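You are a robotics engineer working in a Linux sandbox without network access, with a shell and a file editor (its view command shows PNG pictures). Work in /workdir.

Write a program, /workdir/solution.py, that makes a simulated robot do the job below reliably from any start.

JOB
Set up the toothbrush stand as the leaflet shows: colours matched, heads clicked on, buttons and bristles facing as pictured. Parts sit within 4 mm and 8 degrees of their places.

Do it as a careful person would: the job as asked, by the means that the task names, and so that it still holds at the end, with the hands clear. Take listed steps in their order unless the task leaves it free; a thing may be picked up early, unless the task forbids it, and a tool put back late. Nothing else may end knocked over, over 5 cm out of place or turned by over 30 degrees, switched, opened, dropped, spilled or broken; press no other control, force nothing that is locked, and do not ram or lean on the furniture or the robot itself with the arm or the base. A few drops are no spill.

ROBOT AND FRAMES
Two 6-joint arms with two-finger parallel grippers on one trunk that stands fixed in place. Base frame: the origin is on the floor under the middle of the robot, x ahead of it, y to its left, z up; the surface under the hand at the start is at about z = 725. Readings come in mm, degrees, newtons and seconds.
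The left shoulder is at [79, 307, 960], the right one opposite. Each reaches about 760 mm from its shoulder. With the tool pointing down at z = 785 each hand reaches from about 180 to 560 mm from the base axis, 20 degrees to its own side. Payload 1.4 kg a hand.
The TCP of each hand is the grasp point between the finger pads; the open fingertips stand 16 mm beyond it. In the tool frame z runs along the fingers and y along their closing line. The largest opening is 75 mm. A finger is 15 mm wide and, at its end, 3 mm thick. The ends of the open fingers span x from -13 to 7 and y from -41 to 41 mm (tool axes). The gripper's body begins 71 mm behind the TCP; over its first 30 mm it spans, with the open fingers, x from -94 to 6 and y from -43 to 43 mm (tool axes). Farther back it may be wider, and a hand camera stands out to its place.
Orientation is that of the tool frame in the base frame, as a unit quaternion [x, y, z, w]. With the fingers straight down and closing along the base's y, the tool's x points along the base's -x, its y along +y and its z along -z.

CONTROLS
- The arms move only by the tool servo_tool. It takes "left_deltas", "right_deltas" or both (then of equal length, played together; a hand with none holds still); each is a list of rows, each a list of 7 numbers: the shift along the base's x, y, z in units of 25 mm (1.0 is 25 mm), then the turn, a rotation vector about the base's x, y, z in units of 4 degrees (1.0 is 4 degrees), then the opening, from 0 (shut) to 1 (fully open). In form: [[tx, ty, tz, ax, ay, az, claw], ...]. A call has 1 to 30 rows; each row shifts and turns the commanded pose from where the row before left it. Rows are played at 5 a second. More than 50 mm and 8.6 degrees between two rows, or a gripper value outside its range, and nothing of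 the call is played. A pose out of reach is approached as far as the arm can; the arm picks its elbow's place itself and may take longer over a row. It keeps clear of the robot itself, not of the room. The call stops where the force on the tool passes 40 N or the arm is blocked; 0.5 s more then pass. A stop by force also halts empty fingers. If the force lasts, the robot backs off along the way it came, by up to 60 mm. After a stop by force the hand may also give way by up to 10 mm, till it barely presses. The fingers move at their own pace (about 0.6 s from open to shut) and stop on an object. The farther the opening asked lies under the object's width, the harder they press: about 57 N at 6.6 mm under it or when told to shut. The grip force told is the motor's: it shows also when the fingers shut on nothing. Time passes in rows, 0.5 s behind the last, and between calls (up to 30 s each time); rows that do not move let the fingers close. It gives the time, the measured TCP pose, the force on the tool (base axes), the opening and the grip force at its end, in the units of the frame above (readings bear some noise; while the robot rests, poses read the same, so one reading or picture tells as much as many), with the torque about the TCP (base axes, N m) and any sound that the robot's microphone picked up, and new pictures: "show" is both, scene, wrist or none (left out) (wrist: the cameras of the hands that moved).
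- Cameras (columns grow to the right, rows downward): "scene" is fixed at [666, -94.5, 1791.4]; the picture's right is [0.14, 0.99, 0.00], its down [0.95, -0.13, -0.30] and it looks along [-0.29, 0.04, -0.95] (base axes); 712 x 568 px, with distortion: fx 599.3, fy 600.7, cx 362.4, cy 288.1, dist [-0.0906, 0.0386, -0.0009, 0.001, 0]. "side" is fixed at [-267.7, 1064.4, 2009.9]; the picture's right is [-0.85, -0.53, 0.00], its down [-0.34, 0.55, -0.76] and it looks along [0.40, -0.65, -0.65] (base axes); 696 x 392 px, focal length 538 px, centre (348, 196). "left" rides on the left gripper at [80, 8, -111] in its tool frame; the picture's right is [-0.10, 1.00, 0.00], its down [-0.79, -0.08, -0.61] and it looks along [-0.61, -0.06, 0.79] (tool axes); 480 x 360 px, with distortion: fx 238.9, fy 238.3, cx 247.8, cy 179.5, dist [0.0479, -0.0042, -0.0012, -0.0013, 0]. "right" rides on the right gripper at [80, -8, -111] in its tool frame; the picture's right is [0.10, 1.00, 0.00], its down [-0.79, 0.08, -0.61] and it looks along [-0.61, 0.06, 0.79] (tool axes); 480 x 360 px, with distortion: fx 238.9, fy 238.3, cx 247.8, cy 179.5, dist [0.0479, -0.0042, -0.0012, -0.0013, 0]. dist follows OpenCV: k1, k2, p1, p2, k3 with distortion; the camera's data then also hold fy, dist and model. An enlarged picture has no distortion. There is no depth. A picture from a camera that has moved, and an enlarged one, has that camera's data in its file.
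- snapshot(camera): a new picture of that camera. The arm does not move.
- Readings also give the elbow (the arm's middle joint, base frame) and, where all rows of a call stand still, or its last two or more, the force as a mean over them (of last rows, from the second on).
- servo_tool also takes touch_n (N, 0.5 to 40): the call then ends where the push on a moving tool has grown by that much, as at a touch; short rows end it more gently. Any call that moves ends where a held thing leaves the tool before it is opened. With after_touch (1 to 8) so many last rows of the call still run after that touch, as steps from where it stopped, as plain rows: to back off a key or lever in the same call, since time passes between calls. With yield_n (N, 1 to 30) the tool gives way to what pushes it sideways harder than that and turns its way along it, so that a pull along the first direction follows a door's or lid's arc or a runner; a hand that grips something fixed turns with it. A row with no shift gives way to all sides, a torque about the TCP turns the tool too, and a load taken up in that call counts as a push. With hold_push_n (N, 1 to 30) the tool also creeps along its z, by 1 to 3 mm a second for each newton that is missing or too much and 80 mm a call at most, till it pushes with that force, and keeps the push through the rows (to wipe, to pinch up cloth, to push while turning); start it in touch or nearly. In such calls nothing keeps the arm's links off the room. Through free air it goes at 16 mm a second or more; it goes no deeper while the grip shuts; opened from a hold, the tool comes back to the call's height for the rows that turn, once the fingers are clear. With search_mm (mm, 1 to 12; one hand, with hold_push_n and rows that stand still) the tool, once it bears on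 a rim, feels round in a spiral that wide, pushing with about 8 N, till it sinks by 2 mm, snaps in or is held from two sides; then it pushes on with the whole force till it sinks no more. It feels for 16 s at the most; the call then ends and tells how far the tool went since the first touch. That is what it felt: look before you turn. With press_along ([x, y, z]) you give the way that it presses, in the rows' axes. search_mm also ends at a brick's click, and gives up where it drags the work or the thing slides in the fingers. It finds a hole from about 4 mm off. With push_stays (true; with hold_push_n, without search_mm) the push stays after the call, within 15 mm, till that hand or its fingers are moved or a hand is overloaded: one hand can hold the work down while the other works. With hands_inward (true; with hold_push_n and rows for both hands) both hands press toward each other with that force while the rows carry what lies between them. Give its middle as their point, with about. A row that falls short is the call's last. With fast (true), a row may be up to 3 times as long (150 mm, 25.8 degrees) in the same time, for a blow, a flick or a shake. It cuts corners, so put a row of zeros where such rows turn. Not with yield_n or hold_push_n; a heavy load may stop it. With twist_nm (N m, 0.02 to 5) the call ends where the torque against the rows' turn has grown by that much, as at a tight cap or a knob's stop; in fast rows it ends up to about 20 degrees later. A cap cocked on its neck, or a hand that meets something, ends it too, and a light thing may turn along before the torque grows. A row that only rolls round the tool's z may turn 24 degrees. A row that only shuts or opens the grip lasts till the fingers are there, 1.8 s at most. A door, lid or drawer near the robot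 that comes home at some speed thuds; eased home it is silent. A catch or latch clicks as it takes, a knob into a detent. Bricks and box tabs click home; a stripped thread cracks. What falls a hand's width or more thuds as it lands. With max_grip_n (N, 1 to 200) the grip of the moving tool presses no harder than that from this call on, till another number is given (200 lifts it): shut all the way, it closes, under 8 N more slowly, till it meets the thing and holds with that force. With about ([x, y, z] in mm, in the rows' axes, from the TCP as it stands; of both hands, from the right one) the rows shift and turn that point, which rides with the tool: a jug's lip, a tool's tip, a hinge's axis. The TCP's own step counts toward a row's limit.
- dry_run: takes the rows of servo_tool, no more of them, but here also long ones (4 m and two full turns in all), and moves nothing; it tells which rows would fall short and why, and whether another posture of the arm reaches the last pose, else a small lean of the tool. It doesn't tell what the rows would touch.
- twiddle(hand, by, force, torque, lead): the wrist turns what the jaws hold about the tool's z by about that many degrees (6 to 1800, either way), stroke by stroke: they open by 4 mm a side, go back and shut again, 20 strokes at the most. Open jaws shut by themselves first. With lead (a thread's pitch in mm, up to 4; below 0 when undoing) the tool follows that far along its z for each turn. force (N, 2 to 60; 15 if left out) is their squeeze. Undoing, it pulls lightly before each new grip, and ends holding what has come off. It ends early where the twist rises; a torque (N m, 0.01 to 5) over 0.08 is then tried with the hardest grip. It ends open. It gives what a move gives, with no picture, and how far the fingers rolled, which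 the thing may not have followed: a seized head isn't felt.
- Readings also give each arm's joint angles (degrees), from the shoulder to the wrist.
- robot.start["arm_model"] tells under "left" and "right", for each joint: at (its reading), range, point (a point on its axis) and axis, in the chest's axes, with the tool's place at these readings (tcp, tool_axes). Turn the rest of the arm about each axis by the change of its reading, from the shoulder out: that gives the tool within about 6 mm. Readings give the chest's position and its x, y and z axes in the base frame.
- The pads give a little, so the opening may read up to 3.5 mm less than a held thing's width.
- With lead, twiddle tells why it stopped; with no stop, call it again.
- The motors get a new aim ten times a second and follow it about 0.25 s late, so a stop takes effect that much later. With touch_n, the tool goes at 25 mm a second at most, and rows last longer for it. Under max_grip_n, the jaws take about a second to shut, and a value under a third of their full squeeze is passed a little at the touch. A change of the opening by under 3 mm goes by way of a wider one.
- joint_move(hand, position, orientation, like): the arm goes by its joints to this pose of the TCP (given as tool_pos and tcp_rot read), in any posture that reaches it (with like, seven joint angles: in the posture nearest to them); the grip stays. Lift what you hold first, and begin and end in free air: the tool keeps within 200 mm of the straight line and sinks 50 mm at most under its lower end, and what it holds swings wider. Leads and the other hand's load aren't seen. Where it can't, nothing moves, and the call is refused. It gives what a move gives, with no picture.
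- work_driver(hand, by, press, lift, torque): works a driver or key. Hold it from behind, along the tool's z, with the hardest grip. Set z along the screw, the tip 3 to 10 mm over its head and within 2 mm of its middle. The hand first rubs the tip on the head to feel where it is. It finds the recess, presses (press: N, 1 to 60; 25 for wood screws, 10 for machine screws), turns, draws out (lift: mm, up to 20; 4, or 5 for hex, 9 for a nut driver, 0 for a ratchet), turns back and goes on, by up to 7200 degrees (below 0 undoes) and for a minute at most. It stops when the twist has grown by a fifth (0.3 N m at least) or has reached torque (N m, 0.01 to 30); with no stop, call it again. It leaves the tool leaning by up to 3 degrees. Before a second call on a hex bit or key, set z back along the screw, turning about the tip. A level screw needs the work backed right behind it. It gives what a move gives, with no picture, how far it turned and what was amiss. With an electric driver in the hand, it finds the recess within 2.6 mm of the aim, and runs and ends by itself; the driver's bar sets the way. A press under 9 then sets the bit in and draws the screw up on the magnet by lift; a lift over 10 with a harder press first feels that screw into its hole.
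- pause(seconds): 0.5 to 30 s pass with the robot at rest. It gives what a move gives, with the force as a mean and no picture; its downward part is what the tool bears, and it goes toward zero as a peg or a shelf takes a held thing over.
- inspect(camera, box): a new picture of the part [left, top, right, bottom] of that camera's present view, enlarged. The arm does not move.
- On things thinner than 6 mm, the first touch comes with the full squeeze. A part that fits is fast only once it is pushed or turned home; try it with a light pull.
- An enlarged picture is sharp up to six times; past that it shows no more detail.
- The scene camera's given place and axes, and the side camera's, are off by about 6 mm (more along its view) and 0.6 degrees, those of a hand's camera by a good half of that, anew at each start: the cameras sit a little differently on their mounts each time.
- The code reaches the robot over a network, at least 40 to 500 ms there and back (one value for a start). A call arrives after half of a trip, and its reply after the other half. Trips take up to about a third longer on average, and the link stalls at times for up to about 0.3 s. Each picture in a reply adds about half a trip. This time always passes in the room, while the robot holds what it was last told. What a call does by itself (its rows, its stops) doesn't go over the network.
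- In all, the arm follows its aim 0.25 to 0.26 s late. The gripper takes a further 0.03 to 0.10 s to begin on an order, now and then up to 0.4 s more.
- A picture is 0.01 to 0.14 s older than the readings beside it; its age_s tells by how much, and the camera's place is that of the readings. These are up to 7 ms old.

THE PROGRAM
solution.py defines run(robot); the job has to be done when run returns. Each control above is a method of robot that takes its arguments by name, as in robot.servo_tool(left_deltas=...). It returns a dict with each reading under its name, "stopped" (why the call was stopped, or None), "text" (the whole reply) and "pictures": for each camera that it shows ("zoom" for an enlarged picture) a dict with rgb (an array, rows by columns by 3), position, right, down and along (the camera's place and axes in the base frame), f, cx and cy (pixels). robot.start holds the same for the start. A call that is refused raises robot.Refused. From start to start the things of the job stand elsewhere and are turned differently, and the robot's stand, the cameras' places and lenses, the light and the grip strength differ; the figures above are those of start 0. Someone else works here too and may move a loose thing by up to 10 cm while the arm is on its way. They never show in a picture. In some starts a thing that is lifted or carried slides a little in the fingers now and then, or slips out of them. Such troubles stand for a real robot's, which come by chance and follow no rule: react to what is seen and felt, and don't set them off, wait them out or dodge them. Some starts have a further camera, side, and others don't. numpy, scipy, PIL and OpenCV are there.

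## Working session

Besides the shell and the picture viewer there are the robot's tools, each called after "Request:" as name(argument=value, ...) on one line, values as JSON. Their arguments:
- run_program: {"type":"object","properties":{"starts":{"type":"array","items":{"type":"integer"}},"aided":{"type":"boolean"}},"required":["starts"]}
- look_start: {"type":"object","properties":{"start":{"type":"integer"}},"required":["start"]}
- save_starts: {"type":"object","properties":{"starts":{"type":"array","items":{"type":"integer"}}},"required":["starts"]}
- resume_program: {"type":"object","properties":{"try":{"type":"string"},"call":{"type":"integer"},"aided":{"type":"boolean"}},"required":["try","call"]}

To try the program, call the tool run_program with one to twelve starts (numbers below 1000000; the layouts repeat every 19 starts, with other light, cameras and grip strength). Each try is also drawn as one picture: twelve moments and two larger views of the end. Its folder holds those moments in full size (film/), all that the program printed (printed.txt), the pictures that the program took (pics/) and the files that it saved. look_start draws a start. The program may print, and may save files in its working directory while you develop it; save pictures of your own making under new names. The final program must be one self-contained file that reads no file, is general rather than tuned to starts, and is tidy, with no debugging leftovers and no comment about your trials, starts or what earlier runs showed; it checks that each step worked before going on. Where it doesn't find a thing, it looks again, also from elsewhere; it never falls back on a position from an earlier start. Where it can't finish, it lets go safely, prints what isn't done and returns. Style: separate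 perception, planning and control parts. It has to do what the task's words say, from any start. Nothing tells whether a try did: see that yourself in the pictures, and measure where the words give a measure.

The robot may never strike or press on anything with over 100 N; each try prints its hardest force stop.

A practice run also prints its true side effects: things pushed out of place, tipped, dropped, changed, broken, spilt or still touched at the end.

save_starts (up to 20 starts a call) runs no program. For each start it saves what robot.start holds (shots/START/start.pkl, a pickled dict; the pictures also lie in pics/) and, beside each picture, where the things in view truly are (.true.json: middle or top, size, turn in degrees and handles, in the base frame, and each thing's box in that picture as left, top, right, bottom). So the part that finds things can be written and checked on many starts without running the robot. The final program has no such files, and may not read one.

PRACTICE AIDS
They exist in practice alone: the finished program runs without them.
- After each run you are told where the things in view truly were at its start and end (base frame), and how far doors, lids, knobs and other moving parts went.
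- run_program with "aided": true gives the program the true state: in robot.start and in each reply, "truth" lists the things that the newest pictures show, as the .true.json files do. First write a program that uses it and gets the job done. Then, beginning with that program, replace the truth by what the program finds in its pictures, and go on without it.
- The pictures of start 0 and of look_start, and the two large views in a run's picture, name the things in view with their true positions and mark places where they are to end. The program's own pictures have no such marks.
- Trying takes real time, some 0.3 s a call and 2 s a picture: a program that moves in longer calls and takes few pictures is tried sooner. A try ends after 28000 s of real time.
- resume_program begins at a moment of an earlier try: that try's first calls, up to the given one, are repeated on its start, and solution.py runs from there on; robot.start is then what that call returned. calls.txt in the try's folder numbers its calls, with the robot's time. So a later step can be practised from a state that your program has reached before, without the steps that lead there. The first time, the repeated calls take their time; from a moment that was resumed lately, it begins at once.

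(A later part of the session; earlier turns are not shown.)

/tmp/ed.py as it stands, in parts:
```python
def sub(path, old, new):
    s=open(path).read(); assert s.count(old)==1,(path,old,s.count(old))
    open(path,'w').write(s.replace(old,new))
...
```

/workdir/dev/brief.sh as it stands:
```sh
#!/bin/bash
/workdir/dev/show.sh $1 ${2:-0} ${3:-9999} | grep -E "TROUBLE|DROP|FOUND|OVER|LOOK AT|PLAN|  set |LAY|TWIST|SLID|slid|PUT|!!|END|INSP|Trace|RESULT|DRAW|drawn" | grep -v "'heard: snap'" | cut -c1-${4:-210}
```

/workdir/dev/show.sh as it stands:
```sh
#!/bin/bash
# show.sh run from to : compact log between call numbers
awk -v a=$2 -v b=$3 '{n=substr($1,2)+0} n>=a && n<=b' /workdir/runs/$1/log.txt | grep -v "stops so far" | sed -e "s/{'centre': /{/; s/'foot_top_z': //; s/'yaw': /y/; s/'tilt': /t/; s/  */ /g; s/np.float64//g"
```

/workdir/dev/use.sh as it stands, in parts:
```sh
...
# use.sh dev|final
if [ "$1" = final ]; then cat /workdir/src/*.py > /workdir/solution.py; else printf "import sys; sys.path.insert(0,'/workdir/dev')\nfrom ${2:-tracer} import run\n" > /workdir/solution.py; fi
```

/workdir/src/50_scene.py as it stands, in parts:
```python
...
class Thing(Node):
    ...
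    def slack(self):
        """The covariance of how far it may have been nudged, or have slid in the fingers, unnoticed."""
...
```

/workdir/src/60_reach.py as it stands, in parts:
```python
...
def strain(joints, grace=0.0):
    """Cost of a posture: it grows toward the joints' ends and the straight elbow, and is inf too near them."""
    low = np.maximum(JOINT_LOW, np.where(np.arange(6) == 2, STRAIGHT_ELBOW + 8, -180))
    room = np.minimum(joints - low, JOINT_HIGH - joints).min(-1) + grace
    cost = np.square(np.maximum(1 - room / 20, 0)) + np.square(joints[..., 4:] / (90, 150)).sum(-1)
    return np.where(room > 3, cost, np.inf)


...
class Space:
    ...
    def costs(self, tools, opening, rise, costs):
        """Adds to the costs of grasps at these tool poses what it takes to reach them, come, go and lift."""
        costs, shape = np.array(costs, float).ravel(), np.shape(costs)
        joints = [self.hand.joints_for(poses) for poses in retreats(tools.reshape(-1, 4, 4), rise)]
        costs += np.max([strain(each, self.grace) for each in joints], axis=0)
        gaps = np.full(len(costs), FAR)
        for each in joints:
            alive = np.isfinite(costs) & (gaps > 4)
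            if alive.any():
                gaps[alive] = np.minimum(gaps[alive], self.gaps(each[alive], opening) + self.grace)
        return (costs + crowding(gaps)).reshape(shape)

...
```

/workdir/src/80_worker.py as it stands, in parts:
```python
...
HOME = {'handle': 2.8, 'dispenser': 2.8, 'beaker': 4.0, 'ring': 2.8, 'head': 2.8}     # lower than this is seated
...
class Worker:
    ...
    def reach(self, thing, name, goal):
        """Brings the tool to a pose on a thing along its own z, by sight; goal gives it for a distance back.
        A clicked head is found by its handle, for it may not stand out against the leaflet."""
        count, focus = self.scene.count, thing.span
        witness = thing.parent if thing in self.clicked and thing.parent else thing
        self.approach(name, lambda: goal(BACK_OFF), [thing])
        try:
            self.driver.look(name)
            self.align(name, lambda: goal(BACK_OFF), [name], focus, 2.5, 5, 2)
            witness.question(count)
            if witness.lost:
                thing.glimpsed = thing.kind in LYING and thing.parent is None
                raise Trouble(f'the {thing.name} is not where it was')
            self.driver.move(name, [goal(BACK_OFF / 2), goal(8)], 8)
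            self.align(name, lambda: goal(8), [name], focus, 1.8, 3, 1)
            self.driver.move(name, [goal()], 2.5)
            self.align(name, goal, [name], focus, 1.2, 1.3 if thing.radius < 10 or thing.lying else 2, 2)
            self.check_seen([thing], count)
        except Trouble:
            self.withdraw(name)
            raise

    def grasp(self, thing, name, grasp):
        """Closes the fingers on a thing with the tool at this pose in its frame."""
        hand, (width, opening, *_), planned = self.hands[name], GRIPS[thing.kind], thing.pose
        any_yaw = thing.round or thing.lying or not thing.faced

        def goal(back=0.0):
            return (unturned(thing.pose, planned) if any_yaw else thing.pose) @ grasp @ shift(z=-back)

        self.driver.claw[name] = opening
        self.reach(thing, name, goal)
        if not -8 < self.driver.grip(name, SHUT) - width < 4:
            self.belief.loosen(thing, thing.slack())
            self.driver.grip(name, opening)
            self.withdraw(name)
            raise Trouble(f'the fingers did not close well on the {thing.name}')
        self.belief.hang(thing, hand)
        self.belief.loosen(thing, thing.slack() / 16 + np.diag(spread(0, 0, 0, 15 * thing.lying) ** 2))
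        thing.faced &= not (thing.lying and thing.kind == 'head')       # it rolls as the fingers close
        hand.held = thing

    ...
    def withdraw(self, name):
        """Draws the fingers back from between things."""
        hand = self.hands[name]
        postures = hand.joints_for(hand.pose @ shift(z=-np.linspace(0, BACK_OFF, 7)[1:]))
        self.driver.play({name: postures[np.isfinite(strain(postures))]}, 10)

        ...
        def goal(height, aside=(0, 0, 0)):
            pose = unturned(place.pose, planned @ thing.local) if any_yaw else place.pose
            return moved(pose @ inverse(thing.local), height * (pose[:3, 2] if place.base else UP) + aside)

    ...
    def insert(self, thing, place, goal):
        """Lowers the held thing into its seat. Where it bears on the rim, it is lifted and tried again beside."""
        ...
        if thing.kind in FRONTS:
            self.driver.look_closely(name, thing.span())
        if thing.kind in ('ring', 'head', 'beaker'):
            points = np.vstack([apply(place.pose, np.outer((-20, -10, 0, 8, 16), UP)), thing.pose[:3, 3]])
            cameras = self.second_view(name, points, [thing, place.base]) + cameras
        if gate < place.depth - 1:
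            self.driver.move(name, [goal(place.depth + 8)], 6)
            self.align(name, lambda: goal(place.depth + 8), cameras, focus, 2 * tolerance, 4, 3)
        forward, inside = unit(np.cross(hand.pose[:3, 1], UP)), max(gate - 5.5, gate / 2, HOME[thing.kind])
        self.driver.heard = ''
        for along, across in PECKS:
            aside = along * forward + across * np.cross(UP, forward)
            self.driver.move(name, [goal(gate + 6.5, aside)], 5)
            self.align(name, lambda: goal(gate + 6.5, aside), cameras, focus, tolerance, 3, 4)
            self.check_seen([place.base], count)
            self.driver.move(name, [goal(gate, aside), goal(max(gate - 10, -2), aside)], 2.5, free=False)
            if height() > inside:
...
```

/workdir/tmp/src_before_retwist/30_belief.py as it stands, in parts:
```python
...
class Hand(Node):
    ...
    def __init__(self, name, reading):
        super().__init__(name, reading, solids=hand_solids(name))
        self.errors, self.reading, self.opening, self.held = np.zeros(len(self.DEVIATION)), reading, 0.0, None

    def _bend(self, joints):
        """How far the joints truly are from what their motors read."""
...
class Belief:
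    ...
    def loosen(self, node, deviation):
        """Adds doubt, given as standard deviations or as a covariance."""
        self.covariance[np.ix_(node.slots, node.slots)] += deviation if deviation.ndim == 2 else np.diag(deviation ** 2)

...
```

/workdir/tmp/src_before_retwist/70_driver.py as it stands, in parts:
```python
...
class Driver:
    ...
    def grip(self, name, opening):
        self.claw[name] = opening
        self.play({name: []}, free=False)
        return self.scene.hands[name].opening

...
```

```bash
cd /workdir; dev/brief.sh 018_start107 740 850 230; dev/show.sh 018_start107 790 822 | cut -c1-200
```

```text
[812 1834s] !! ['right hand out of reach, approached as far as the arm can: row 4 (row 4: joint 4 at its end (1 is at the shoulder); short by 5.0 mm and 1.0 degrees)']
[817 1842s] TROUBLE in align : the work has shifted
[845 2136s] !! ['right hand out of reach, approached as far as the arm can: row 30 (row 30: joint 4 at its end (1 is at the shoulder); short by 12.0 mm and 2.0 degrees)']
[845 2136s] TROUBLE in inspect : the arm fell short of its way
[849 2143s] INSPECT ['third head', 'beaker']
[790 1802s] move rel [-4.7 6.7 6.4] rot [1.4 1.9 0.7] sd [2.2 1.3 1.3] 2.7 push -0.0 F [0.8, 0.5, 1.3] 
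[791 1802s] see left z stan:75/0.56/2w - beak:66/0.98/6w disp:68/1.00/0
[792 1802s] see right z beak:78/0.99/1 disp:82/0.94/3 stan:65/0.75/1w
[793 1806s] move rel [-11.1 6.6 4.8] rot [1.3 2.9 0.2] sd [0.8 1.1 0.8] 3.0 push -0.0 F [-0.9, -0.6, 3.0] 
[794 1806s] see left z stan:72/0.58/1w - beak:68/0.99/6w disp:65/1.00/0
[795 1806s] see right z disp:110/1.00/6 beak:83/0.88/2 stan:61/0.74/1 puhand:26/0.85/2
[796 1811s] move rel [-17.9 6.8 7.4] rot [ 1.1 9.1 -4.6] sd [0.5 0.7 0.3] 3.4 push -0.0 F [-0.2, 0.5, 2.3] 
[797 1811s] see left z stan:72/0.64/1w - beak:72/0.93/2 disp:66/1.00/1
[798 1811s] see right z disp:120/0.97/3 beak:84/0.86/1 stan:60/0.78/4 puhand:18/0.83/0 -
[799 1815s] move rel [-17.3 5.5 7. ] rot [ 1.9 9.6 -5.2] sd [0.5 0.8 0.3] 2.8 push -0.0 F [-0.8, -0.4, 0.5] 
[800 1815s] see left z stan:73/0.49/0w - beak:72/0.96/3 disp:66/1.00/0
[801 1815s] see right z disp:133/0.98/1 beak:86/0.86/1 stan:59/0.78/2
[802 1819s] move rel [-13.5 2.1 9.1] rot [ 1.5 9.4 -5.7] sd [0.5 0.8 0.4] 2.4 push -0.0 F [-0.4, -0.2, 0.0] 
[803 1819s] see left z disp:72/1.00/0 stan:77/0.52/1 - beak:76/1.00/1
[804 1819s] see right z disp:154/0.97/2 beak:86/0.92/0 stan:64/0.67/3
[804 1819s] aligned [3.2 3.8 1.7] [ 2.9 -9.1 -1.7] rel [-13.7 1.1 8.7] rot [ 1.5 9.5 -6.3] sd [0.4 0.3 0.2] 2.1
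[805 1823s] move rel [-8.8 -1.2 10.5] rot [ 1.3 8.6 -6.3] sd [0.5 0.8 0.4] 2.1 push -0.0 F [-1.2, 0.7, 2.0] 
[806 1825s] move rel [-8.4 -0.3 8.3] rot [ 1.9 8.4 -5.8] sd [0.6 0.9 0.4] 2.1 push 2.5 F [0.5, 0.0, 2.3] 
[808 1828s] move rel [-19.5 -4.9 28.7] rot [ 3.9 22.9 -1.2] sd [1. 1.2 1. ] 2.1 push -0.0 F [1.7, 1.6, -1.0] 
[809 1831s] move rel [-13.8 -2.3 18.9] rot [ 1.1 8.8 -6.5] sd [2.3 1.5 1.5] 2.4 push -0.0 F [-0.4, 0.5, 0.5] 
[810 1831s] see left z disp:85/1.00/1 stan:81/0.47/0w - beak:73/1.00/2
[811 1831s] see right z disp:177/0.96/4 stan:91/0.65/1w - beak:89/0.91/1 puhand:44/0.89/1
[812 1834s] !! ['right hand out of reach, approached as far as the arm can: row 4 (row 4: joint 4 at its end (1 is at the shoulder); short by 5.0 mm and 1.0 degrees)']
[812 1834s] move rel [-11.9 0.9 17.2] rot [ 2.7 9.1 -7.1] sd [0.6 1. 0.4] 2.3 push -0.0 F [-0.3, -0.8, 0.7] 
[813 1834s] see left z disp:83/1.00/0 stan:81/0.56/1w - beak:73/0.99/1
[814 1834s] see right z disp:188/0.89/3w stan:85/0.59/0w - beak:90/0.92/0 puhand:16/1.00/1w -
[815 1842s] move rel [ 0.9 -6.6 30.6] rot [ 2.4 7. -8.4] sd [0.7 1. 0.6] 2.2 push -0.0 F [0.3, 0.4, -0.1] 
[816 1842s] see left z disp:124/0.83/0 stan:86/0.57/2 - beak:71/1.00/1
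[817 1842s] see right z disp:270/0.95/5 beak:113/0.81/1w puhand:69/0.99/2 stan:48/0.96/1 orhand:44/0.93/1 fihead:1/0.00/0 - puring:31/1.00/1 orring:22/1.00/0 grring:17/1.00/0 -
[817 1842s] TROUBLE in align : the work has shifted
[818 1847s] move rel [-3.1 -2.7 69.8] rot [ 6.1 12.6 -5.3] sd [0.9 1.1 0.9] 2.0 push -0.0 F [0.2, 0.3, -0.2] 
[818 1847s] Trouble: the work has shifted.
[818 1847s] STATE 818
[820 1848s] see scene rack:105/1.00/1 stan:63/0.86/4 beak:31/1.00/1 hold:27/1.00/1 fihead:26/0.92/0 sehead:12/0.92/0 -
[820 1848s] set inf ('stand', 'hd-96 t83 at[ 417. -203. 802.]', 0) 23s
[820 1848s] set inf None 19s
[820 1848s] Trouble: no place for the beaker.
[820 1848s] STATE 820
[822 1879s] see scene rack:105/1.00/0 stan:63/0.86/1 beak:28/1.00/0 hold:27/1.00/0 fihead:24/0.92/0 sehead:12/0.92/0 -
[822 1879s] set inf ('stand', 'hd-96 t83 at[ 417. -203. 802.]', 0) 23s
[822 1879s] set inf None 20s
[822 1879s] Trouble: no place for the beaker.
[822 1879s] STATE 822
```

```bash
cd /workdir; dev/brief.sh 013_start30 336 420 200 | head -8; echo; dev/brief.sh 015_start38 337 420 200 | head -12; echo;  dev/brief.sh 020_start108 263 400 200 | head -20; echo; for r in 017_start101 017_start104 017_start105 017_start106 018_start107 018_start108 018_start109 018_start110; do echo == $r; dev/brief.sh $r 0 9999 200 | grep -E "DROPPED|FOUND|to be found"; done
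```

```text
[336 609s] !! stopped in row 19 (right hand): the held thing left the tool; the commanded pose is now the measured one ['stopped in row 19 (right hand): the held thing left the tool; the commanded pos
[336 609s] TROUBLE in approach : stopped in row 19 (right hand): the held thing left the tool; the commanded pose is now the measured one

[337 709s] !! stopped in row 22 (right hand): the held thing left the tool; the commanded pose is now the measured one ['heard: thud', 'stopped in row 22 (right hand): the held thing left the tool; th
[337 709s] TROUBLE in approach : stopped in row 22 (right hand): the held thing left the tool; the commanded pose is now the measured one
[343 725s] OVER third head [ 450. -242. 732.] lean91 y-164 unfaced {[454.0, -261.0, 760.0], y-85.0, t0, [725.0, 796.0]}
[343 725s] PLAN third head 6.5 right hd-74 t31 at[ 454. -256. 744.] 0s [ 450. -242. 732.] lean91 y-164 unfaced
[350 746s] TROUBLE in grasp : the third head is not where it was
[351 746s] PLAN third head 6.5 right hd-74 t31 at[ 454. -256. 744.] 0s [ 450. -242. 732.] lean91 y-164 unfaced
[357 759s] TROUBLE in grasp : the third head is not where it was
[358 759s] PLAN third head 6.5 right hd-74 t31 at[ 454. -257. 744.] 0s [ 450. -242. 732.] lean91 y-164 unfaced
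[364 772s] TROUBLE in grasp : the third head is not where it was
[365 772s] PLAN third head 6.4 right hd-74 t32 at[ 454. -257. 744.] 0s [ 450. -242. 732.] lean92 y-164 unfaced
[371 786s] TROUBLE in grasp : the third head is not where it was
[375 797s] LOOK AT third head [-0.77 0.03 0.64] [ 458. -269. 760.] lean0 y2 unfaced sd 4.9 {[454.0, -261.0, 760.0], y-85.0, t0, [725.0, 796.0]}

[263 587s] !! stopped in row 17 (right hand): the held thing left the tool; the commanded pose is now the measured one ['stopped in row 17 (right hand): the held thing left the tool; the commanded pos
[263 587s] TROUBLE in approach : stopped in row 17 (right hand): the held thing left the tool; the commanded pose is now the measured one
[265 588s] PLAN second head 1.5 left hd-100 t30 at[456. -38. 749.] 1s 
[270 610s] TROUBLE in approach : the work has moved
[271 610s] PLAN second head 5.6 left hd-17 t31 at[478. -42. 744.] 1s [463. -37. 732.] lean91 y-57 unfaced
[285 634s] LAY -2.4 hd-20 t23 at[482. 173. 748.] 4s
[298 680s] PUT second head rel [ 0. -1.5 -2.8] rot [ 0.5 -1.3 1.1] sd [1. 1.6 1.8] 13.4 {[475.0, 175.0, 732.0], y-19.0, t91, [724.0, 739.0]}
[299 680s] RESULT loose handle -97.0 head {[475.0, 175.0, 732.0], y-19.0, t91, [724.0, 739.0]} belief -97 -116 False
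[299 680s] PLAN second head 9.0 left hd-20 t40 at[482. 175. 743.] 1s [469. 180. 732.] lean90 y-104
[344 770s] PUT second head rel [0.2 0. 4.8] rot [-0.2 0.5 -0.5] sd [0.3 0.2 0.6] 3.0 {[353.0, 96.0, 909.0], y31.0, t1, [874.0, 945.0]}
[348 781s] LOOK AT second head [-0.13 -0.92 0.37] [346. 105. 909.] lean0 y32 sd 2.8 {[353.0, 96.0, 909.0], y31.0, t1, [874.0, 945.0]}
[351 792s] LOOK AT second head [ 0.04 -0.96 0.28] [346. 105. 909.] lean0 y31 sd 1.6 {[353.0, 96.0, 909.0], y31.0, t1, [874.0, 945.0]}
[351 792s] TWIST second head 0.8 right by -128.8 hd121 t30 at[348. 103. 898.] {[353.0, 96.0, 909.0], y31.0, t1, [874.0, 945.0]}
[359 818s] TROUBLE in grasp : the second head is not where it was
[360 818s] TWIST second head 0.8 right by -128.7 hd121 t30 at[348. 103. 898.] {[353.0, 96.0, 909.0], y31.0, t1, [874.0, 945.0]}
[381 862s] PUT second head rel [ 0.2 0. -0.3] rot [-0.1 -0.2 18.6] sd [0.2 0.4 0.4] 2.5 {[347.0, 99.0, 903.0], y-98.0, t1, [867.0, 938.0]}
[382 862s] TWIST second head 0.3 left by -18.6 hd2 t20 at[345. 104. 892.] {[347.0, 99.0, 903.0], y-98.0, t1, [867.0, 938.0]}
[400 911s] PUT second head rel [-0. -0.2 -0.1] rot [-0.4 -0.3 2.3] sd [0.2 0.3 0.4] 2.4 {[347.0, 100.0, 903.0], y-116.0, t0, [867.0, 938.0]}

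== 017_start101
[124 249s] DROPPED purple handle at [350. 207. 787.]
[129 264s] FOUND purple handle [349. 205. 805.] lean0 y-95 {[356.0, 197.0, 805.0], y-95.0, t0, [731.0, 879.0]}
[260 477s] DROPPED purple ring at [ 220. -358. 786.]
[268 494s] FOUND purple ring [ 224. -362. 737.] lean0 y0 {[230.0, -367.0, 737.0], y145.0, t0, [733.0, 741.0]}
[464 827s] DROPPED third head at [ 297. -384. 773.]
[469 835s] FOUND third head [ 289. -388. 768.] lean0 y2 unfaced {[293.0, -390.0, 768.0], y-139.0, t0, [733.0, 804.0]}
[539 966s] DROPPED dispenser at [489. 226. 765.]
[544 979s] FOUND dispenser [460. 151. 737.] lean91 y-22 {[466.0, 144.0, 738.0], y159.0, t91, [717.0, 758.0]}
== 017_start104
[56 150s] DROPPED beaker at [486. 27. 753.]
[67 186s] FOUND beaker [536. 9. 752.] lean92 y72 {[539.0, 9.0, 752.0], y66.0, t92, [713.0, 790.0]}
[133 368s] DROPPED orange handle at [501. 282. 874.]
[142 392s] FOUND orange handle [489. 270. 806.] lean0 y-58 {[493.0, 272.0, 805.0], y-61.0, t0, [731.0, 879.0]}
[285 621s] DROPPED orange ring at [ 668. -296. 806.]
[290 629s] FOUND orange ring [ 666. -318. 729.] lean0 y0 {[670.0, -312.0, 729.0], y-106.0, t0, [725.0, 733.0]}
[412 808s] DROPPED first head at [ 578. -122. 806.]
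[455 910s] TROUBLE in find : the first head is not to be found
[464 935s] FOUND first head [ 556. -156. 760.] lean0 y-0 unfaced {[558.0, -153.0, 760.0], y-83.0, t0, [725.0, 796.0]}
[554 1130s] FOUND orange ring [654. -8. 864.] lean0 y11 {[659.0, -6.0, 863.0], y-96.0, t0, [859.0, 867.0]}
[612 1253s] TROUBLE in find : the green handle is not to be found
[658 1332s] TROUBLE in find : the green handle is not to be found
[684 1374s] FOUND green handle [ 335. -453. 739.] lean87 y-78 unfaced {[382.0, -441.0, 736.0], y-75.0, t92, [715.0, 757.0]}
[691 1400s] FOUND green ring [ 425. -433. 735.] lean90 y-74 {[434.0, -429.0, 734.0], y107.0, t90, [721.0, 746.0]}
[756 1528s] FOUND purple ring [679. -57. 864.] lean0 y-29 {[686.0, -54.0, 863.0], y-143.0, t0, [859.0, 867.0]}
[782 1586s] FOUND orange handle [ 529. -344. 737.] lean95 y100 unfaced {[529.0, -343.0, 736.0], y107.0, t92, [718.0, 755.0]}
[798 1621s] FOUND orange ring [ 448. -357. 734.] lean90 y93 {[434.0, -429.0, 734.0], y107.0, t90, [721.0, 746.0]}
[801 1627s] FOUND second head [ 613. -329. 732.] lean92 y-85 {[620.0, -328.0, 734.0], y109.0, t91, [724.0, 743.0]}
[999 1962s] FOUND green handle [474. -63. 738.] lean89 y-136 unfaced {[484.0, -61.0, 737.0], y-136.0, t91, [718.0, 756.0]}
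== 017_start105
[69 150s] DROPPED orange handle at [369. 124. 893.]
[74 159s] FOUND orange handle [440. 99. 735.] lean91 y-130 {[448.0, 95.0, 736.0], y-129.0, t92, [715.0, 758.0]}
[135 279s] DROPPED green ring at [ 385. -108. 887.]
[140 288s] FOUND green ring [ 414. -152. 729.] lean0 y-0 {[424.0, -156.0, 729.0], y94.0, t0, [725.0, 733.0]}
[292 583s] DROPPED third head at [ 426. -185. 882.]
[314 630s] FOUND third head [ 415. -244. 732.] lean93 y-27 unfaced {[435.0, -226.0, 760.0], y-58.0, t0, [725.0, 796.0]}
[329 683s] FOUND third head [ 414. -245. 730.] lean93 y-27 unfaced {[435.0, -226.0, 760.0], y-58.0, t0, [725.0, 796.0]}
[394 800s] DROPPED beaker at [ 515. -347. 771.]
[401 814s] FOUND beaker [ 509. -356. 751.] lean87 y-18 {[523.0, -349.0, 763.0], y-91.0, t0, [725.0, 801.0]}
[413 844s] FOUND beaker [ 509. -356. 751.] lean88 y-18 {[523.0, -349.0, 763.0], y-91.0, t0, [725.0, 801.0]}
[423 866s] FOUND beaker [ 513. -345. 763.] lean0 y-5 {[523.0, -349.0, 763.0], y-91.0, t0, [725.0, 801.0]}
== 017_start106
[53 113s] DROPPED green handle at [378. 220. 770.]
[188 378s] FOUND green ring [ 355. -161. 729.] lean0 y-0 {[356.0, -161.0, 729.0], y63.0, t0, [725.0, 733.0]}
[256 485s] DROPPED orange ring at [ 653. -231. 807.]
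[261 492s] FOUND orange ring [ 663. -302. 730.] lean90 y0 {[663.0, -303.0, 729.0], y16.0, t0, [725.0, 733.0]}
[282 529s] FOUND orange ring [ 660. -301. 729.] lean0 y0 {[659.0, -303.0, 729.0], y16.0, t0, [725.0, 733.0]}
[499 913s] DROPPED third head at [530. -7. 876.]
[515 954s] FOUND third head [546. -43. 760.] lean0 y-1 unfaced {[545.0, -48.0, 760.0], y-29.0, t0, [725.0, 796.0]}
[640 1216s] TROUBLE in find : the third head is not to be found
[685 1307s] TROUBLE in find : the third head is not to be found
[699 1339s] DROPPED dispenser at [485. 301. 750.]
[704 1346s] FOUND dispenser [421. 322. 743.] lean86 y-98 {[425.0, 319.0, 743.0], y-89.0, t86, [721.0, 764.0]}
== 018_start107
[51 148s] DROPPED green handle at [299. 114. 774.]
[84 201s] FOUND green handle [325. 177. 745.] lean105 y-4 {[327.0, 186.0, 746.0], y-6.0, t105, [710.0, 783.0]}
[379 858s] DROPPED first head at [ 292. -185. 809.]
[475 1066s] DROPPED third head at [ 395. -212. 923.]
[534 1188s] TROUBLE in find : the third head is not to be found
[595 1319s] TROUBLE in find : the third head is not to be found
[614 1389s] DROPPED dispenser at [510. 17. 924.]
[621 1415s] FOUND dispenser [570. 25. 738.] lean91 y78 {[572.0, 33.0, 738.0], y-99.0, t91, [717.0, 758.0]}
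[893 2249s] FOUND beaker [ 405. -218. 775.] lean0 y1 {[409.0, -207.0, 780.0], y167.0, t11, [735.0, 824.0]}
== 018_start108
[29 87s] DROPPED beaker at [565. 276. 809.]
[86 219s] FOUND beaker [587. 283. 751.] lean93 y111 {[589.0, 274.0, 752.0], y-69.0, t92, [718.0, 785.0]}
[157 388s] DROPPED purple handle at [356. 127. 841.]
[163 399s] FOUND purple handle [282. 190. 736.] lean92 y76 {[287.0, 183.0, 736.0], y76.0, t92, [715.0, 757.0]}
[412 947s] DROPPED first head at [482. -20. 986.]
[472 1078s] TROUBLE in find : the first head is not to be found
[482 1113s] FOUND first head [350. 56. 746.] lean92 y170 unfaced {[355.0, 50.0, 746.0], y-114.0, t93, [733.0, 758.0]}
[606 1447s] DROPPED second head at [430. 0. 948.]
[672 1598s] FOUND second head [543. -93. 727.] lean88 y151 unfaced {[550.0, -102.0, 732.0], y-122.0, t91, [724.0, 739.0]}
[770 1786s] TROUBLE in find : the orange ring is not to be found
[853 2026s] FOUND dispenser [460. 55. 745.] lean84 y-132 {[463.0, 47.0, 744.0], y-129.0, t84, [720.0, 769.0]}
== 018_start109
[128 313s] DROPPED purple handle at [514. 70. 840.]
[134 325s] FOUND purple handle [505. 99. 799.] lean0 y-56 {[508.0, 102.0, 799.0], y-50.0, t0, [725.0, 873.0]}
[176 415s] FOUND green ring [ 495. -346. 729.] lean0 y0 {[496.0, -341.0, 729.0], y-22.0, t0, [725.0, 733.0]}
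[257 556s] FOUND orange ring [ 766. -349. 729.] lean0 y0 {[767.0, -346.0, 729.0], y80.0, t0, [725.0, 733.0]}
[408 818s] DROPPED first head at [ 458. -105. 894.]
[459 936s] DROPPED second head at [ 497. -176. 885.]
[470 965s] FOUND second head [ 397. -137. 732.] lean94 y127 {[399.0, -130.0, 733.0], y129.0, t93, [719.0, 746.0]}
[662 1392s] DROPPED beaker at [ 635. -205. 825.]
[668 1402s] FOUND beaker [ 649. -213. 763.] lean0 y4 {[651.0, -209.0, 763.0], y-41.0, t0, [725.0, 801.0]}
== 018_start110
[60 165s] DROPPED orange handle at [378. 196. 806.]
[69 187s] FOUND orange handle [449. 207. 736.] lean92 y-88 {[437.0, 220.0, 737.0], y-87.0, t91, [718.0, 756.0]}
[304 670s] DROPPED first head at [ 465. -311. 861.]
[313 697s] FOUND first head [ 403. -298. 740.] lean92 y-175 unfaced {[397.0, -284.0, 736.0], y-82.0, t92, [725.0, 747.0]}
[408 958s] DROPPED second head at [ 480. -295. 892.]
[417 983s] FOUND second head [ 521. -357. 733.] lean90 y100 {[517.0, -345.0, 732.0], y-162.0, t91, [724.0, 739.0]}
[588 1405s] DROPPED dispenser at [ 523. -173. 863.]
[594 1424s] FOUND dispenser [ 539. -252. 740.] lean92 y5 {[533.0, -237.0, 738.0], y5.0, t91, [720.0, 756.0]}
```

```bash
cd /workdir; cat > tmp/edit.py <<'EOF'
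import sys; sys.path.insert(0,'/workdir/dev')
from ed import *
R='/workdir/src/60_reach.py'; W='/workdir/src/80_worker.py'; B='/workdir/src/30_belief.py'
sub(B,"np.zeros(len(self.DEVIATION)), reading, 0.0, None\n","np.zeros(len(self.DEVIATION)), reading, 0.0, None\n        self.mishaps = []                       # tool poses at which a grasp has failed\n")
sub(R,"""        costs += np.max([strain(each, self.grace) for each in joints], axis=0)
""","""        costs += np.max([strain(each, self.grace) for each in joints], axis=0)
        for mishap in self.hand.mishaps:
            unlike = np.square((tools - mishap) / (1, 1, 1, 60)).sum((-1, -2)).ravel()
            costs += 1.5 * np.maximum(1 - unlike, 0)
""")
sub(W,"""        except Trouble:
            self.withdraw(name)
            raise

    def grasp""","""        except Trouble:
            self.hands[name].mishaps.append(goal())
            self.withdraw(name)
            raise

    def grasp""")
sub(W,"""            self.belief.loosen(thing, thing.slack())
            self.driver.grip(name, opening)
""","""            hand.mishaps.append(hand.pose)
            self.belief.loosen(thing, thing.slack())
            self.driver.grip(name, opening)
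""")
sub(W,"max(gate - 5.5, gate / 2, HOME[thing.kind])","max(gate - 4, HOME[thing.kind])")
EOF
python3 tmp/edit.py; cat dev/lyingtest.py; dev/use.sh dev tracer; python3 -c "
import sys; sys.path.insert(0,'dev'); import tracer"
```

```text
"lyingtest.py kinds n : plans for fallen parts at random places"
from load import *
import time
STATES={'head':('017_start101',464,'third head'),'ring':('017_start101',260,'purple ring'),'handle':('017_start105',69,'orange handle'),'dispenser':('017_start101',539,'dispenser'),'beaker':('017_start105',394,'beaker'),'head2':('017_start106',499,'third head')}
def state(run,n):
    j=pickle.load(open(f'/workdir/runs/{run}/state_{n}.pkl','rb'))
    for t in j.things.values():
        f=Thing(t.kind,t.label); t.plain,t.patches,t.clues,t.refuted=f.plain,f.patches,[],[]
    for h in j.scene.hands.values(): h.held=None
    return j
def describe(g):
    y=g[:3,1]; hd=np.arctan2(y[1],y[0])/DEG-90; z=(turn('z',-hd)@g)[:3,2]; return f"hd{wrap(hd):.0f} t{np.arctan2(z[0],-z[2])/DEG:.0f}"
if __name__=='__main__':
  for kind in sys.argv[1].split(','):
    run,n,name=STATES[kind]; j=state(run,n); sc=j.scene; th=j.things[name]; seat=j.seats[th]; rnd=np.random.default_rng(1); th.parent=None; th.known=False
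    pts=cloud_of([i for t in sc.known() for i in t.placed()]); print(kind,'stand',table_pose(j.things['stand'].pose).round())
    for i in range(int(sys.argv[2])):
        while 1:
            p=np.r_[rnd.uniform((300,-400),(620,400)),TABLE_Z+th.radius]; yaw=rnd.uniform(-180,180); roll=rnd.choice([100,260])
            th.local=shift(*p)@turn('z',yaw)@turn('x',LYING[th.kind])@turn('z',roll)@shift(*-th.middle); th.parent=None
            gap=cdist(cloud_of([(s,th.local) for s in th.solids]),pts).min()
            if sc.inland(p)>th.middle[2] and gap>5: break
        th.known=th.faced=True; out=f'{p[:2].round()} top->{wrap(yaw-90):4.0f} gap {gap:3.0f}:'; t0=time.time()
        for step in range(5):
            cost,hand,g=Transfer(sc,th,seat).taking()
            out+=f' take {cost:.1f}'
            if not np.isfinite(cost): out+=' FAIL'; break
            H=sc.hands[hand]; tool=th.pose@g; out+=f' {hand} {describe(tool)} (g{np.arccos(-g[2,2])/DEG:.0f})'
            H.local=tool; H.held=th; th.parent=H; th.local=inverse(g)
            T=Transfer(sc,th,seat); cost,place=T.setting(); what='seat' if place and place.base else 'spot'
            if not np.isfinite(cost): (cost,place),what=(T.laying(),'lay') if th.lying else (Transfer(sc,th,None).setting(),'aside')
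            out+=f' -> {what} {cost:.1f}'; H.held=None; th.parent=None
            if not np.isfinite(cost): out+=' FAIL'; break
            th.local=place.pose
            if place.base: out+=f' off {yaw_of(place.local):.0f} OK'; break
            out+=f' {place.pose[:2,3].round()};'
        print(out,f'{time.time()-t0:.0f}s',flush=True)
```

Request:
run_program(starts=[115,117,118,130,132,116,120,123], aided=true)

```text
start 115: the program ran to its end; ended at 1301 s after 586 calls; force stops 0; side effects: none; picture: runs/022_start115/film.png
truly, at the start (base frame, mm): toothbrush stand middle [557.0, -4.0, 755.0], turned -109.0 degrees; toothbrush handle middle [332.0, 248.0, 805.0], turned -127.0 degrees; marker ring middle [420.0, -122.0, 729.0], turned -43.0 degrees; toothbrush handle middle [410.0, 353.0, 805.0], turned -127.0 degrees; marker ring middle [600.0, -245.0, 729.0], turned 29.0 degrees; toothbrush handle middle [371.0, 300.0, 805.0], turned -127.0 degrees; marker ring middle [556.0, -193.0, 729.0], turned -3.0 degrees; toothpaste dispenser middle [611.0, 235.0, 783.0], turned -98.0 degrees; rinsing beaker middle [253.0, -257.0, 763.0], turned 86.0 degrees; brush head middle [390.0, -220.0, 768.0], turned -90.0 degrees; brush head middle [390.0, -270.0, 768.0], turned -90.0 degrees; brush head middle [390.0, -320.0, 768.0], turned -90.0 degrees; handle holder middle [371.0, 300.0, 735.0], turned -127.0 degrees; brush head rack middle [365.0, -270.0, 736.0], turned -90.0 degrees
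truly, at the end (base frame, mm): toothbrush stand middle [427.0, -5.0, 755.0], turned -54.0 degrees; toothbrush handle middle [358.0, 90.0, 811.0], turned -53.0 degrees; marker ring middle [359.0, 90.0, 863.0], turned -27.0 degrees; toothbrush handle middle [390.0, 47.0, 811.0], turned -54.0 degrees; marker ring middle [391.0, 46.0, 863.0], turned 71.0 degrees; toothbrush handle middle [424.0, 1.0, 811.0], turned -55.0 degrees; marker ring middle [423.0, 1.0, 863.0], turned 30.0 degrees; toothpaste dispenser middle [455.0, -43.0, 795.0], turned -121.0 degrees; rinsing beaker middle [493.0, -96.0, 775.0], turned 40.0 degrees; brush head middle [356.0, 89.0, 903.0], turned -53.0 degrees; brush head middle [388.0, 45.0, 903.0], turned -52.0 degrees; brush head middle [421.0, -1.0, 903.0], turned -54.0 degrees; handle holder middle [371.0, 300.0, 735.0], turned -127.0 degrees; brush head rack middle [364.0, -270.0, 736.0], turned -90.0 degrees
Trouble: the green handle is no longer in the fingers.
The stand is set up.

start 117: the program ran to its end; ended at 1208 s after 501 calls; force stops 0; side effects: none; picture: runs/022_start117/film.png
truly, at the start (base frame, mm): toothbrush stand middle [503.0, -71.0, 755.0], turned -28.0 degrees; toothbrush handle middle [341.0, 108.0, 805.0], turned -76.0 degrees; marker ring middle [260.0, 28.0, 729.0], turned -34.0 degrees; toothbrush handle middle [310.0, 234.0, 805.0], turned -76.0 degrees; marker ring middle [286.0, -18.0, 729.0], turned 77.0 degrees; toothbrush handle middle [326.0, 171.0, 805.0], turned -76.0 degrees; marker ring middle [472.0, -239.0, 729.0], turned -39.0 degrees; toothpaste dispenser middle [511.0, 199.0, 783.0], turned -59.0 degrees; rinsing beaker middle [441.0, -389.0, 763.0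], turned -13.0 degrees; brush head middle [313.0, -226.0, 768.0], turned -66.0 degrees; brush head middle [334.0, -271.0, 768.0], turned -66.0 degrees; brush head middle [355.0, -317.0, 768.0], turned -66.0 degrees; handle holder middle [326.0, 171.0, 735.0], turned -76.0 degrees; brush head rack middle [311.0, -282.0, 736.0], turned -66.0 degrees
truly, at the end (base frame, mm): toothbrush stand middle [503.0, -71.0, 755.0], turned -28.0 degrees; toothbrush handle middle [398.0, -16.0, 811.0], turned -25.0 degrees; marker ring middle [399.0, -15.0, 863.0], turned -61.0 degrees; toothbrush handle middle [448.0, -42.0, 811.0], turned -30.0 degrees; marker ring middle [448.0, -42.0, 863.0], turned 80.0 degrees; toothbrush handle middle [495.0, -68.0, 811.0], turned -28.0 degrees; marker ring middle [495.0, -68.0, 863.0], turned -18.0 degrees; toothpaste dispenser middle [544.0, -94.0, 795.0], turned -16.0 degrees; rinsing beaker middle [603.0, -124.0, 775.0], turned 2.0 degrees; brush head middle [397.0, -18.0, 903.0], turned -26.0 degrees; brush head middle [446.0, -45.0, 903.0], turned -28.0 degrees; brush head middle [494.0, -70.0, 903.0], turned -27.0 degrees; brush head rack middle [311.0, -281.0, 736.0], turned -65.0 degrees; handle holder middle [324.0, 172.0, 735.0], turned -76.0 degrees
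The stand is set up.

start 118: the program ran to its end; ended at 1532 s after 669 calls; force stops 0; side effects: none; picture: runs/022_start118/film.png
truly, at the start (base frame, mm): toothbrush stand middle [555.0, 44.0, 755.0], turned -144.0 degrees; toothbrush handle middle [453.0, 235.0, 805.0], turned -65.0 degrees; marker ring middle [377.0, -147.0, 729.0], turned 164.0 degrees; toothbrush handle middle [398.0, 353.0, 805.0], turned -65.0 degrees; marker ring middle [666.0, -141.0, 729.0], turned 109.0 degrees; toothbrush handle middle [425.0, 294.0, 805.0], turned -65.0 degrees; marker ring middle [373.0, 70.0, 729.0], turned -68.0 degrees; toothpaste dispenser middle [595.0, 256.0, 783.0], turned -64.0 degrees; rinsing beaker middle [468.0, -356.0, 763.0], turned -6.0 degrees; brush head middle [524.0, -144.0, 768.0], turned -60.0 degrees; brush head middle [548.0, -187.0, 768.0], turned -60.0 degrees; brush head middle [573.0, -231.0, 768.0], turned -60.0 degrees; handle holder middle [425.0, 294.0, 735.0], turned -65.0 degrees; brush head rack middle [527.0, -200.0, 736.0], turned -60.0 degrees
truly, at the end (base frame, mm): toothbrush stand middle [441.0, -35.0, 755.0], turned -118.0 degrees; toothbrush handle middle [495.0, 70.0, 811.0], turned -117.0 degrees; marker ring middle [494.0, 70.0, 863.0], turned 177.0 degrees; toothbrush handle middle [469.0, 20.0, 811.0], turned -118.0 degrees; marker ring middle [470.0, 20.0, 863.0], turned 173.0 degrees; toothbrush handle middle [443.0, -28.0, 811.0], turned -117.0 degrees; marker ring middle [443.0, -29.0, 863.0], turned -79.0 degrees; toothpaste dispenser middle [418.0, -77.0, 795.0], turned -40.0 degrees; rinsing beaker middle [388.0, -136.0, 775.0], turned 42.0 degrees; brush head middle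 [492.0, 71.0, 903.0], turned -116.0 degrees; brush head middle [467.0, 21.0, 903.0], turned -117.0 degrees; brush head middle [441.0, -27.0, 903.0], turned -116.0 degrees; handle holder middle [423.0, 294.0, 735.0], turned -65.0 degrees
Trouble: the first head is not where it was.
The stand is set up.

start 130: the program ran to its end; ended at 2008 s after 828 calls; force stops 0; side effects: none; picture: runs/022_start130/film.png
truly, at the start (base frame, mm): toothbrush stand middle [594.0, -16.0, 755.0], turned -178.0 degrees; toothbrush handle middle [408.0, 172.0, 805.0], turned -130.0 degrees; marker ring middle [388.0, -78.0, 729.0], turned 170.0 degrees; toothbrush handle middle [491.0, 272.0, 805.0], turned -130.0 degrees; marker ring middle [581.0, -312.0, 729.0], turned -90.0 degrees; toothbrush handle middle [450.0, 222.0, 805.0], turned -130.0 degrees; marker ring middle [372.0, 0.0, 729.0], turned -8.0 degrees; toothpaste dispenser middle [601.0, 67.0, 783.0], turned -128.0 degrees; rinsing beaker middle [409.0, -468.0, 763.0], turned -50.0 degrees; brush head middle [525.0, -249.0, 768.0], turned -99.0 degrees; brush head middle [517.0, -299.0, 768.0], turned -99.0 degrees; brush head middle [509.0, -348.0, 768.0], turned -99.0 degrees; handle holder middle [450.0, 222.0, 735.0], turned -130.0 degrees; brush head rack middle [492.0, -295.0, 736.0], turned -99.0 degrees
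truly, at the end (base frame, mm): toothbrush stand middle [499.0, -53.0, 755.0], turned -87.0 degrees; toothbrush handle middle [565.0, 180.0, 799.0], turned -91.0 degrees; marker ring middle [564.0, 180.0, 851.0], turned 149.0 degrees; toothbrush handle middle [496.0, 10.0, 811.0], turned -85.0 degrees; marker ring middle [496.0, 10.0, 863.0], turned -37.0 degrees; toothbrush handle middle [499.0, -45.0, 811.0], turned -83.0 degrees; marker ring middle [499.0, -44.0, 863.0], turned -17.0 degrees; toothpaste dispenser middle [502.0, -100.0, 795.0], turned -46.0 degrees; rinsing beaker middle [506.0, -165.0, 775.0], turned 53.0 degrees; brush head middle [562.0, 179.0, 891.0], turned -72.0 degrees; brush head middle [517.0, -299.0, 768.0], turned -100.0 degrees; brush head middle [496.0, -45.0, 903.0], turned -85.0 degrees; brush head rack middle [492.0, -295.0, 736.0], turned -100.0 degrees
sured one.
Trouble: the work has shifted.
Trouble: the stand is not where it was.
Trouble: no free way for the left arm.
Trouble: no free way for the left arm.
Trouble: no free way for the left arm.
Trouble: no free way for the left arm.
Traceback (most recent call last):
  File "/workdir/dev/tracer.py", line 53, in run
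    try: S.run(robot)
         ~~~~~^^^^^^^
  File "/workdir/src/90_job.py", line 219, in run
    Job(robot).run()
    ~~~~~~~~~~~~~~^^
  File "/workdir/src/90_job.py", line 210, in run
    self.fit_all()
    ~~~~~~~~~~~~^^
  File "/workdir/src/90_job.py", line 189, in fit_all
    if ready and thing not in self.given_up and not self.persist(lambda: self.advance(thing)):
                                                    ~~~~~~~~~~~~^^^^^^^^^^^^^^^^^^^^^^^^^^^^^
  File "/workdir/src/90_job.py", line 148, in persist
    if not act():
           ~~~^^
  File "/workdir/src/90_job.py", line 189, in <lambda>
    if ready and thing not in self.given_up and not self.persist(lambda: self.advance(thing)):
                                                                         ~~~~~~~~~~~~^^^^^^^
  File "/workdir/src/90_job.py", line 120, in advance
    self.find(each)
    ~~~~~~~~~^^^^^^
  File "/workdir/dev/tracer.py", line 8, in g
    try: r=f(self,*a,**k)
           ~^^^^^^^^^^^^^
  File "/workdir/src/90_job.py", line 64, in find
    look()
    ~~~~^^
  File "/workdir/dev/tracer.py", line 8, in g
    try: r=f(self,*a,**k)
           ~^^^^^^^^^^^^^
  File "/workdir/src/80_worker.py", line 106, in look_around
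    self.stand_back()
    ~~~~~~~~~~~~~~~^^
  File "/workdir/src/80_worker.py", line 61, in stand_back
    self.park(name, FOLDED if folded > parked + 0.04 else PARKED)
    ~~~~~~~~~^^^^^^^^^^^^^^^^^^^^^^^^^^^^^^^^^^^^^^^^^^^^^^^^^^^^
  File "/workdir/src/80_worker.py", line 52, in park
    self.driver.play({name: self.way(name, posture(name, *place))})
    ~~~~~~~~~~~~~~~~^^^^^^^^^^^^^^^^^^^^^^^^^^^^^^^^^^^^^^^^^^^^^^^
  File "/workdir/src/70_driver.py", line 59, in play
    self.reply = self._call('servo_tool', **deltas, **options)
                 ~~~~~~~~~~^^^^^^^^^^^^^^^^^^^^^^^^^^^^^^^^^^^
  File "/workdir/src/70_driver.py", line 25, in _call
    return getattr(self.robot, control)(**arguments)
           ~~~~~~~~~~~~~~~~~~~~~~~~~~~~^^^^^^^^^^^^^
  File "/workdir/dev/harness.py", line 14, in call
    if s.clock>G.cap: raise RuntimeError('dev time cap')
                      ^^^^^^^^^^^^^^^^^^^^^^^^^^^^^^^^^^
RuntimeError: dev time cap

start 132: the program ran to its end; ended at 1044 s after 493 calls; force stops 0; side effects: none; picture: runs/022_start132/film.png
truly, at the start (base frame, mm): toothbrush stand middle [491.0, 9.0, 755.0], turned 5.0 degrees; toothbrush handle middle [416.0, 218.0, 805.0], turned -88.0 degrees; marker ring middle [244.0, -94.0, 729.0], turned -173.0 degrees; toothbrush handle middle [411.0, 348.0, 805.0], turned -88.0 degrees; marker ring middle [333.0, -402.0, 729.0], turned -99.0 degrees; toothbrush handle middle [414.0, 283.0, 805.0], turned -88.0 degrees; marker ring middle [620.0, -160.0, 729.0], turned 62.0 degrees; toothpaste dispenser middle [471.0, 144.0, 783.0], turned -109.0 degrees; rinsing beaker middle [305.0, -238.0, 763.0], turned -60.0 degrees; brush head middle [464.0, -272.0, 768.0], turned -101.0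 degrees; brush head middle [454.0, -321.0, 768.0], turned -101.0 degrees; brush head middle [445.0, -370.0, 768.0], turned -101.0 degrees; handle holder middle [414.0, 283.0, 735.0], turned -88.0 degrees; brush head rack middle [430.0, -316.0, 736.0], turned -101.0 degrees; leaflet middle [762.0, -23.0, 858.0], turned -90.0 degrees
truly, at the end (base frame, mm): toothbrush stand middle [374.0, 48.0, 755.0], turned -46.0 degrees; toothbrush handle middle [293.0, 133.0, 811.0], turned -46.0 degrees; marker ring middle [293.0, 133.0, 863.0], turned -138.0 degrees; toothbrush handle middle [331.0, 93.0, 811.0], turned -47.0 degrees; marker ring middle [331.0, 93.0, 863.0], turned -25.0 degrees; toothbrush handle middle [369.0, 53.0, 811.0], turned -47.0 degrees; marker ring middle [369.0, 52.0, 863.0], turned 104.0 degrees; toothpaste dispenser middle [407.0, 13.0, 795.0], turned -167.0 degrees; rinsing beaker middle [453.0, -34.0, 775.0], turned -67.0 degrees; brush head middle [291.0, 131.0, 903.0], turned -46.0 degrees; brush head middle [329.0, 91.0, 903.0], turned -47.0 degrees; brush head middle [367.0, 51.0, 903.0], turned -46.0 degrees; handle holder middle [413.0, 283.0, 735.0], turned -88.0 degrees; brush head rack middle [430.0, -316.0, 736.0], turned -101.0 degrees
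The stand is set up.

start 116: the program ran to its end; ended at 1380 s after 567 calls; force stops 0; side effects: none; picture: runs/022_start116/film.png
truly, at the start (base frame, mm): toothbrush stand middle [457.0, 118.0, 755.0], turned -171.0 degrees; toothbrush handle middle [321.0, 254.0, 805.0], turned -113.0 degrees; marker ring middle [383.0, -42.0, 729.0], turned 95.0 degrees; toothbrush handle middle [371.0, 374.0, 805.0], turned -113.0 degrees; marker ring middle [494.0, -379.0, 729.0], turned -23.0 degrees; toothbrush handle middle [346.0, 314.0, 805.0], turned -113.0 degrees; marker ring middle [542.0, -265.0, 729.0], turned -176.0 degrees; toothpaste dispenser middle [541.0, 254.0, 783.0], turned -72.0 degrees; rinsing beaker middle [542.0, -75.0, 763.0], turned -144.0 degrees; brush head middle [427.0, -190.0, 768.0], turned -62.0 degrees; brush head middle [450.0, -234.0, 768.0], turned -62.0 degrees; brush head middle [474.0, -278.0, 768.0], turned -62.0 degrees; handle holder middle [346.0, 314.0, 735.0], turned -113.0 degrees; brush head rack middle [428.0, -246.0, 736.0], turned -62.0 degrees; leaflet middle [751.0, -47.0, 858.0], turned -93.0 degrees
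truly, at the end (base frame, mm): toothbrush stand middle [284.0, 53.0, 755.0], turned -91.0 degrees; toothbrush handle middle [287.0, 172.0, 811.0], turned -93.0 degrees; marker ring middle [286.0, 172.0, 863.0], turned 123.0 degrees; toothbrush handle middle [285.0, 115.0, 811.0], turned -91.0 degrees; marker ring middle [285.0, 116.0, 863.0], turned 56.0 degrees; toothbrush handle middle [284.0, 60.0, 811.0], turned -91.0 degrees; marker ring middle [284.0, 59.0, 863.0], turned -112.0 degrees; toothpaste dispenser middle [283.0, 5.0, 795.0], turned -66.0 degrees; rinsing beaker middle [281.0, -60.0, 775.0], turned -104.0 degrees; brush head middle [284.0, 172.0, 903.0], turned -94.0 degrees; brush head middle [282.0, 115.0, 903.0], turned -91.0 degrees; brush head middle [281.0, 60.0, 903.0], turned -91.0 degrees; handle holder middle [324.0, 319.0, 735.0], turned -124.0 degrees; brush head rack middle [428.0, -247.0, 736.0], turned -62.0 degrees
The stand is set up.

start 120: the program ran to its end; ended at 1263 s after 540 calls; force stops 0; side effects: none; picture: runs/022_start120/film.png
truly, at the start (base frame, mm): toothbrush stand middle [466.0, -72.0, 755.0], turned -88.0 degrees; toothbrush handle middle [321.0, 147.0, 805.0], turned -125.0 degrees; marker ring middle [401.0, -273.0, 729.0], turned -118.0 degrees; toothbrush handle middle [395.0, 254.0, 805.0], turned -125.0 degrees; marker ring middle [376.0, -52.0, 729.0], turned -46.0 degrees; toothbrush handle middle [358.0, 200.0, 805.0], turned -125.0 degrees; marker ring middle [229.0, -366.0, 737.0], turned 147.0 degrees; toothpaste dispenser middle [500.0, 224.0, 783.0], turned -102.0 degrees; rinsing beaker middle [517.0, -418.0, 763.0], turned -109.0 degrees; brush head middle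 [316.0, -285.0, 768.0], turned -103.0 degrees; brush head middle [305.0, -334.0, 768.0], turned -103.0 degrees; brush head middle [293.0, -383.0, 768.0], turned -103.0 degrees; handle holder middle [358.0, 200.0, 735.0], turned -125.0 degrees; brush head rack middle [280.0, -328.0, 736.0], turned -103.0 degrees; leaflet middle [686.0, 18.0, 858.0], turned -85.0 degrees
truly, at the end (base frame, mm): toothbrush stand middle [475.0, -155.0, 755.0], turned -79.0 degrees; toothbrush handle middle [453.0, -39.0, 811.0], turned -79.0 degrees; marker ring middle [454.0, -39.0, 863.0], turned -87.0 degrees; toothbrush handle middle [463.0, -93.0, 811.0], turned -79.0 degrees; marker ring middle [463.0, -92.0, 863.0], turned -84.0 degrees; toothbrush handle middle [473.0, -147.0, 811.0], turned -80.0 degrees; marker ring middle [214.0, -302.0, 729.0], turned 84.0 degrees; toothpaste dispenser middle [483.0, -200.0, 795.0], turned -48.0 degrees; rinsing beaker middle [495.0, -264.0, 775.0], turned -120.0 degrees; brush head middle [450.0, -39.0, 903.0], turned -79.0 degrees; brush head middle [460.0, -93.0, 903.0], turned -79.0 degrees; brush head middle [470.0, -148.0, 903.0], turned -80.0 degrees; brush head rack middle [273.0, -333.0, 736.0], turned -106.0 degrees; handle holder middle [356.0, 198.0, 735.0], turned -125.0 degrees
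Trouble: the fingers did not close well on the purple ring.
Trouble: the work has moved.
Trouble: the hands can't bring the purple ring to its place.
Trouble: the hands can't bring the purple ring to its place.
Trouble: the hands can't bring the purple ring to its place.
Trouble: the hands can't bring the purple ring to its place.
Trouble: stopped in row 10 (right hand): the held thing left the tool; the commanded pose is now the measured one.
Not done: purple ring.

start 123: the program ran to its end; ended at 1696 s after 805 calls; force stops 0; side effects: none; picture: runs/022_start123/film.png
truly, at the start (base frame, mm): toothbrush stand middle [698.0, 47.0, 755.0], turned -101.0 degrees; toothbrush handle middle [559.0, 162.0, 805.0], turned -61.0 degrees; marker ring middle [508.0, -98.0, 729.0], turned -161.0 degrees; toothbrush handle middle [496.0, 276.0, 805.0], turned -61.0 degrees; marker ring middle [669.0, -311.0, 729.0], turned -106.0 degrees; toothbrush handle middle [527.0, 219.0, 805.0], turned -61.0 degrees; marker ring middle [379.0, 22.0, 729.0], turned -122.0 degrees; toothpaste dispenser middle [696.0, 262.0, 783.0], turned -69.0 degrees; rinsing beaker middle [493.0, 25.0, 763.0], turned 131.0 degrees; brush head middle [519.0, -196.0, 768.0], turned -108.0 degrees; brush head middle [503.0, -244.0, 768.0], turned -108.0 degrees; brush head middle [487.0, -291.0, 768.0], turned -108.0 degrees; handle holder middle [527.0, 219.0, 735.0], turned -61.0 degrees; brush head rack middle [479.0, -236.0, 736.0], turned -108.0 degrees
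truly, at the end (base frame, mm): toothbrush stand middle [570.0, -41.0, 755.0], turned -36.0 degrees; toothbrush handle middle [476.0, 27.0, 811.0], turned -36.0 degrees; marker ring middle [476.0, 28.0, 863.0], turned -155.0 degrees; toothbrush handle middle [520.0, -5.0, 811.0], turned -35.0 degrees; marker ring middle [520.0, -5.0, 863.0], turned -71.0 degrees; toothbrush handle middle [564.0, -38.0, 811.0], turned -37.0 degrees; marker ring middle [564.0, -37.0, 863.0], turned -149.0 degrees; toothpaste dispenser middle [608.0, -69.0, 795.0], turned -54.0 degrees; rinsing beaker middle [662.0, -107.0, 775.0], turned 151.0 degrees; brush head middle [474.0, 25.0, 903.0], turned -38.0 degrees; brush head middle [518.0, -7.0, 903.0], turned -35.0 degrees; brush head middle [562.0, -40.0, 903.0], turned -35.0 degrees
Trouble: a pose is out of the right arm's reach.
The stand is set up.
```

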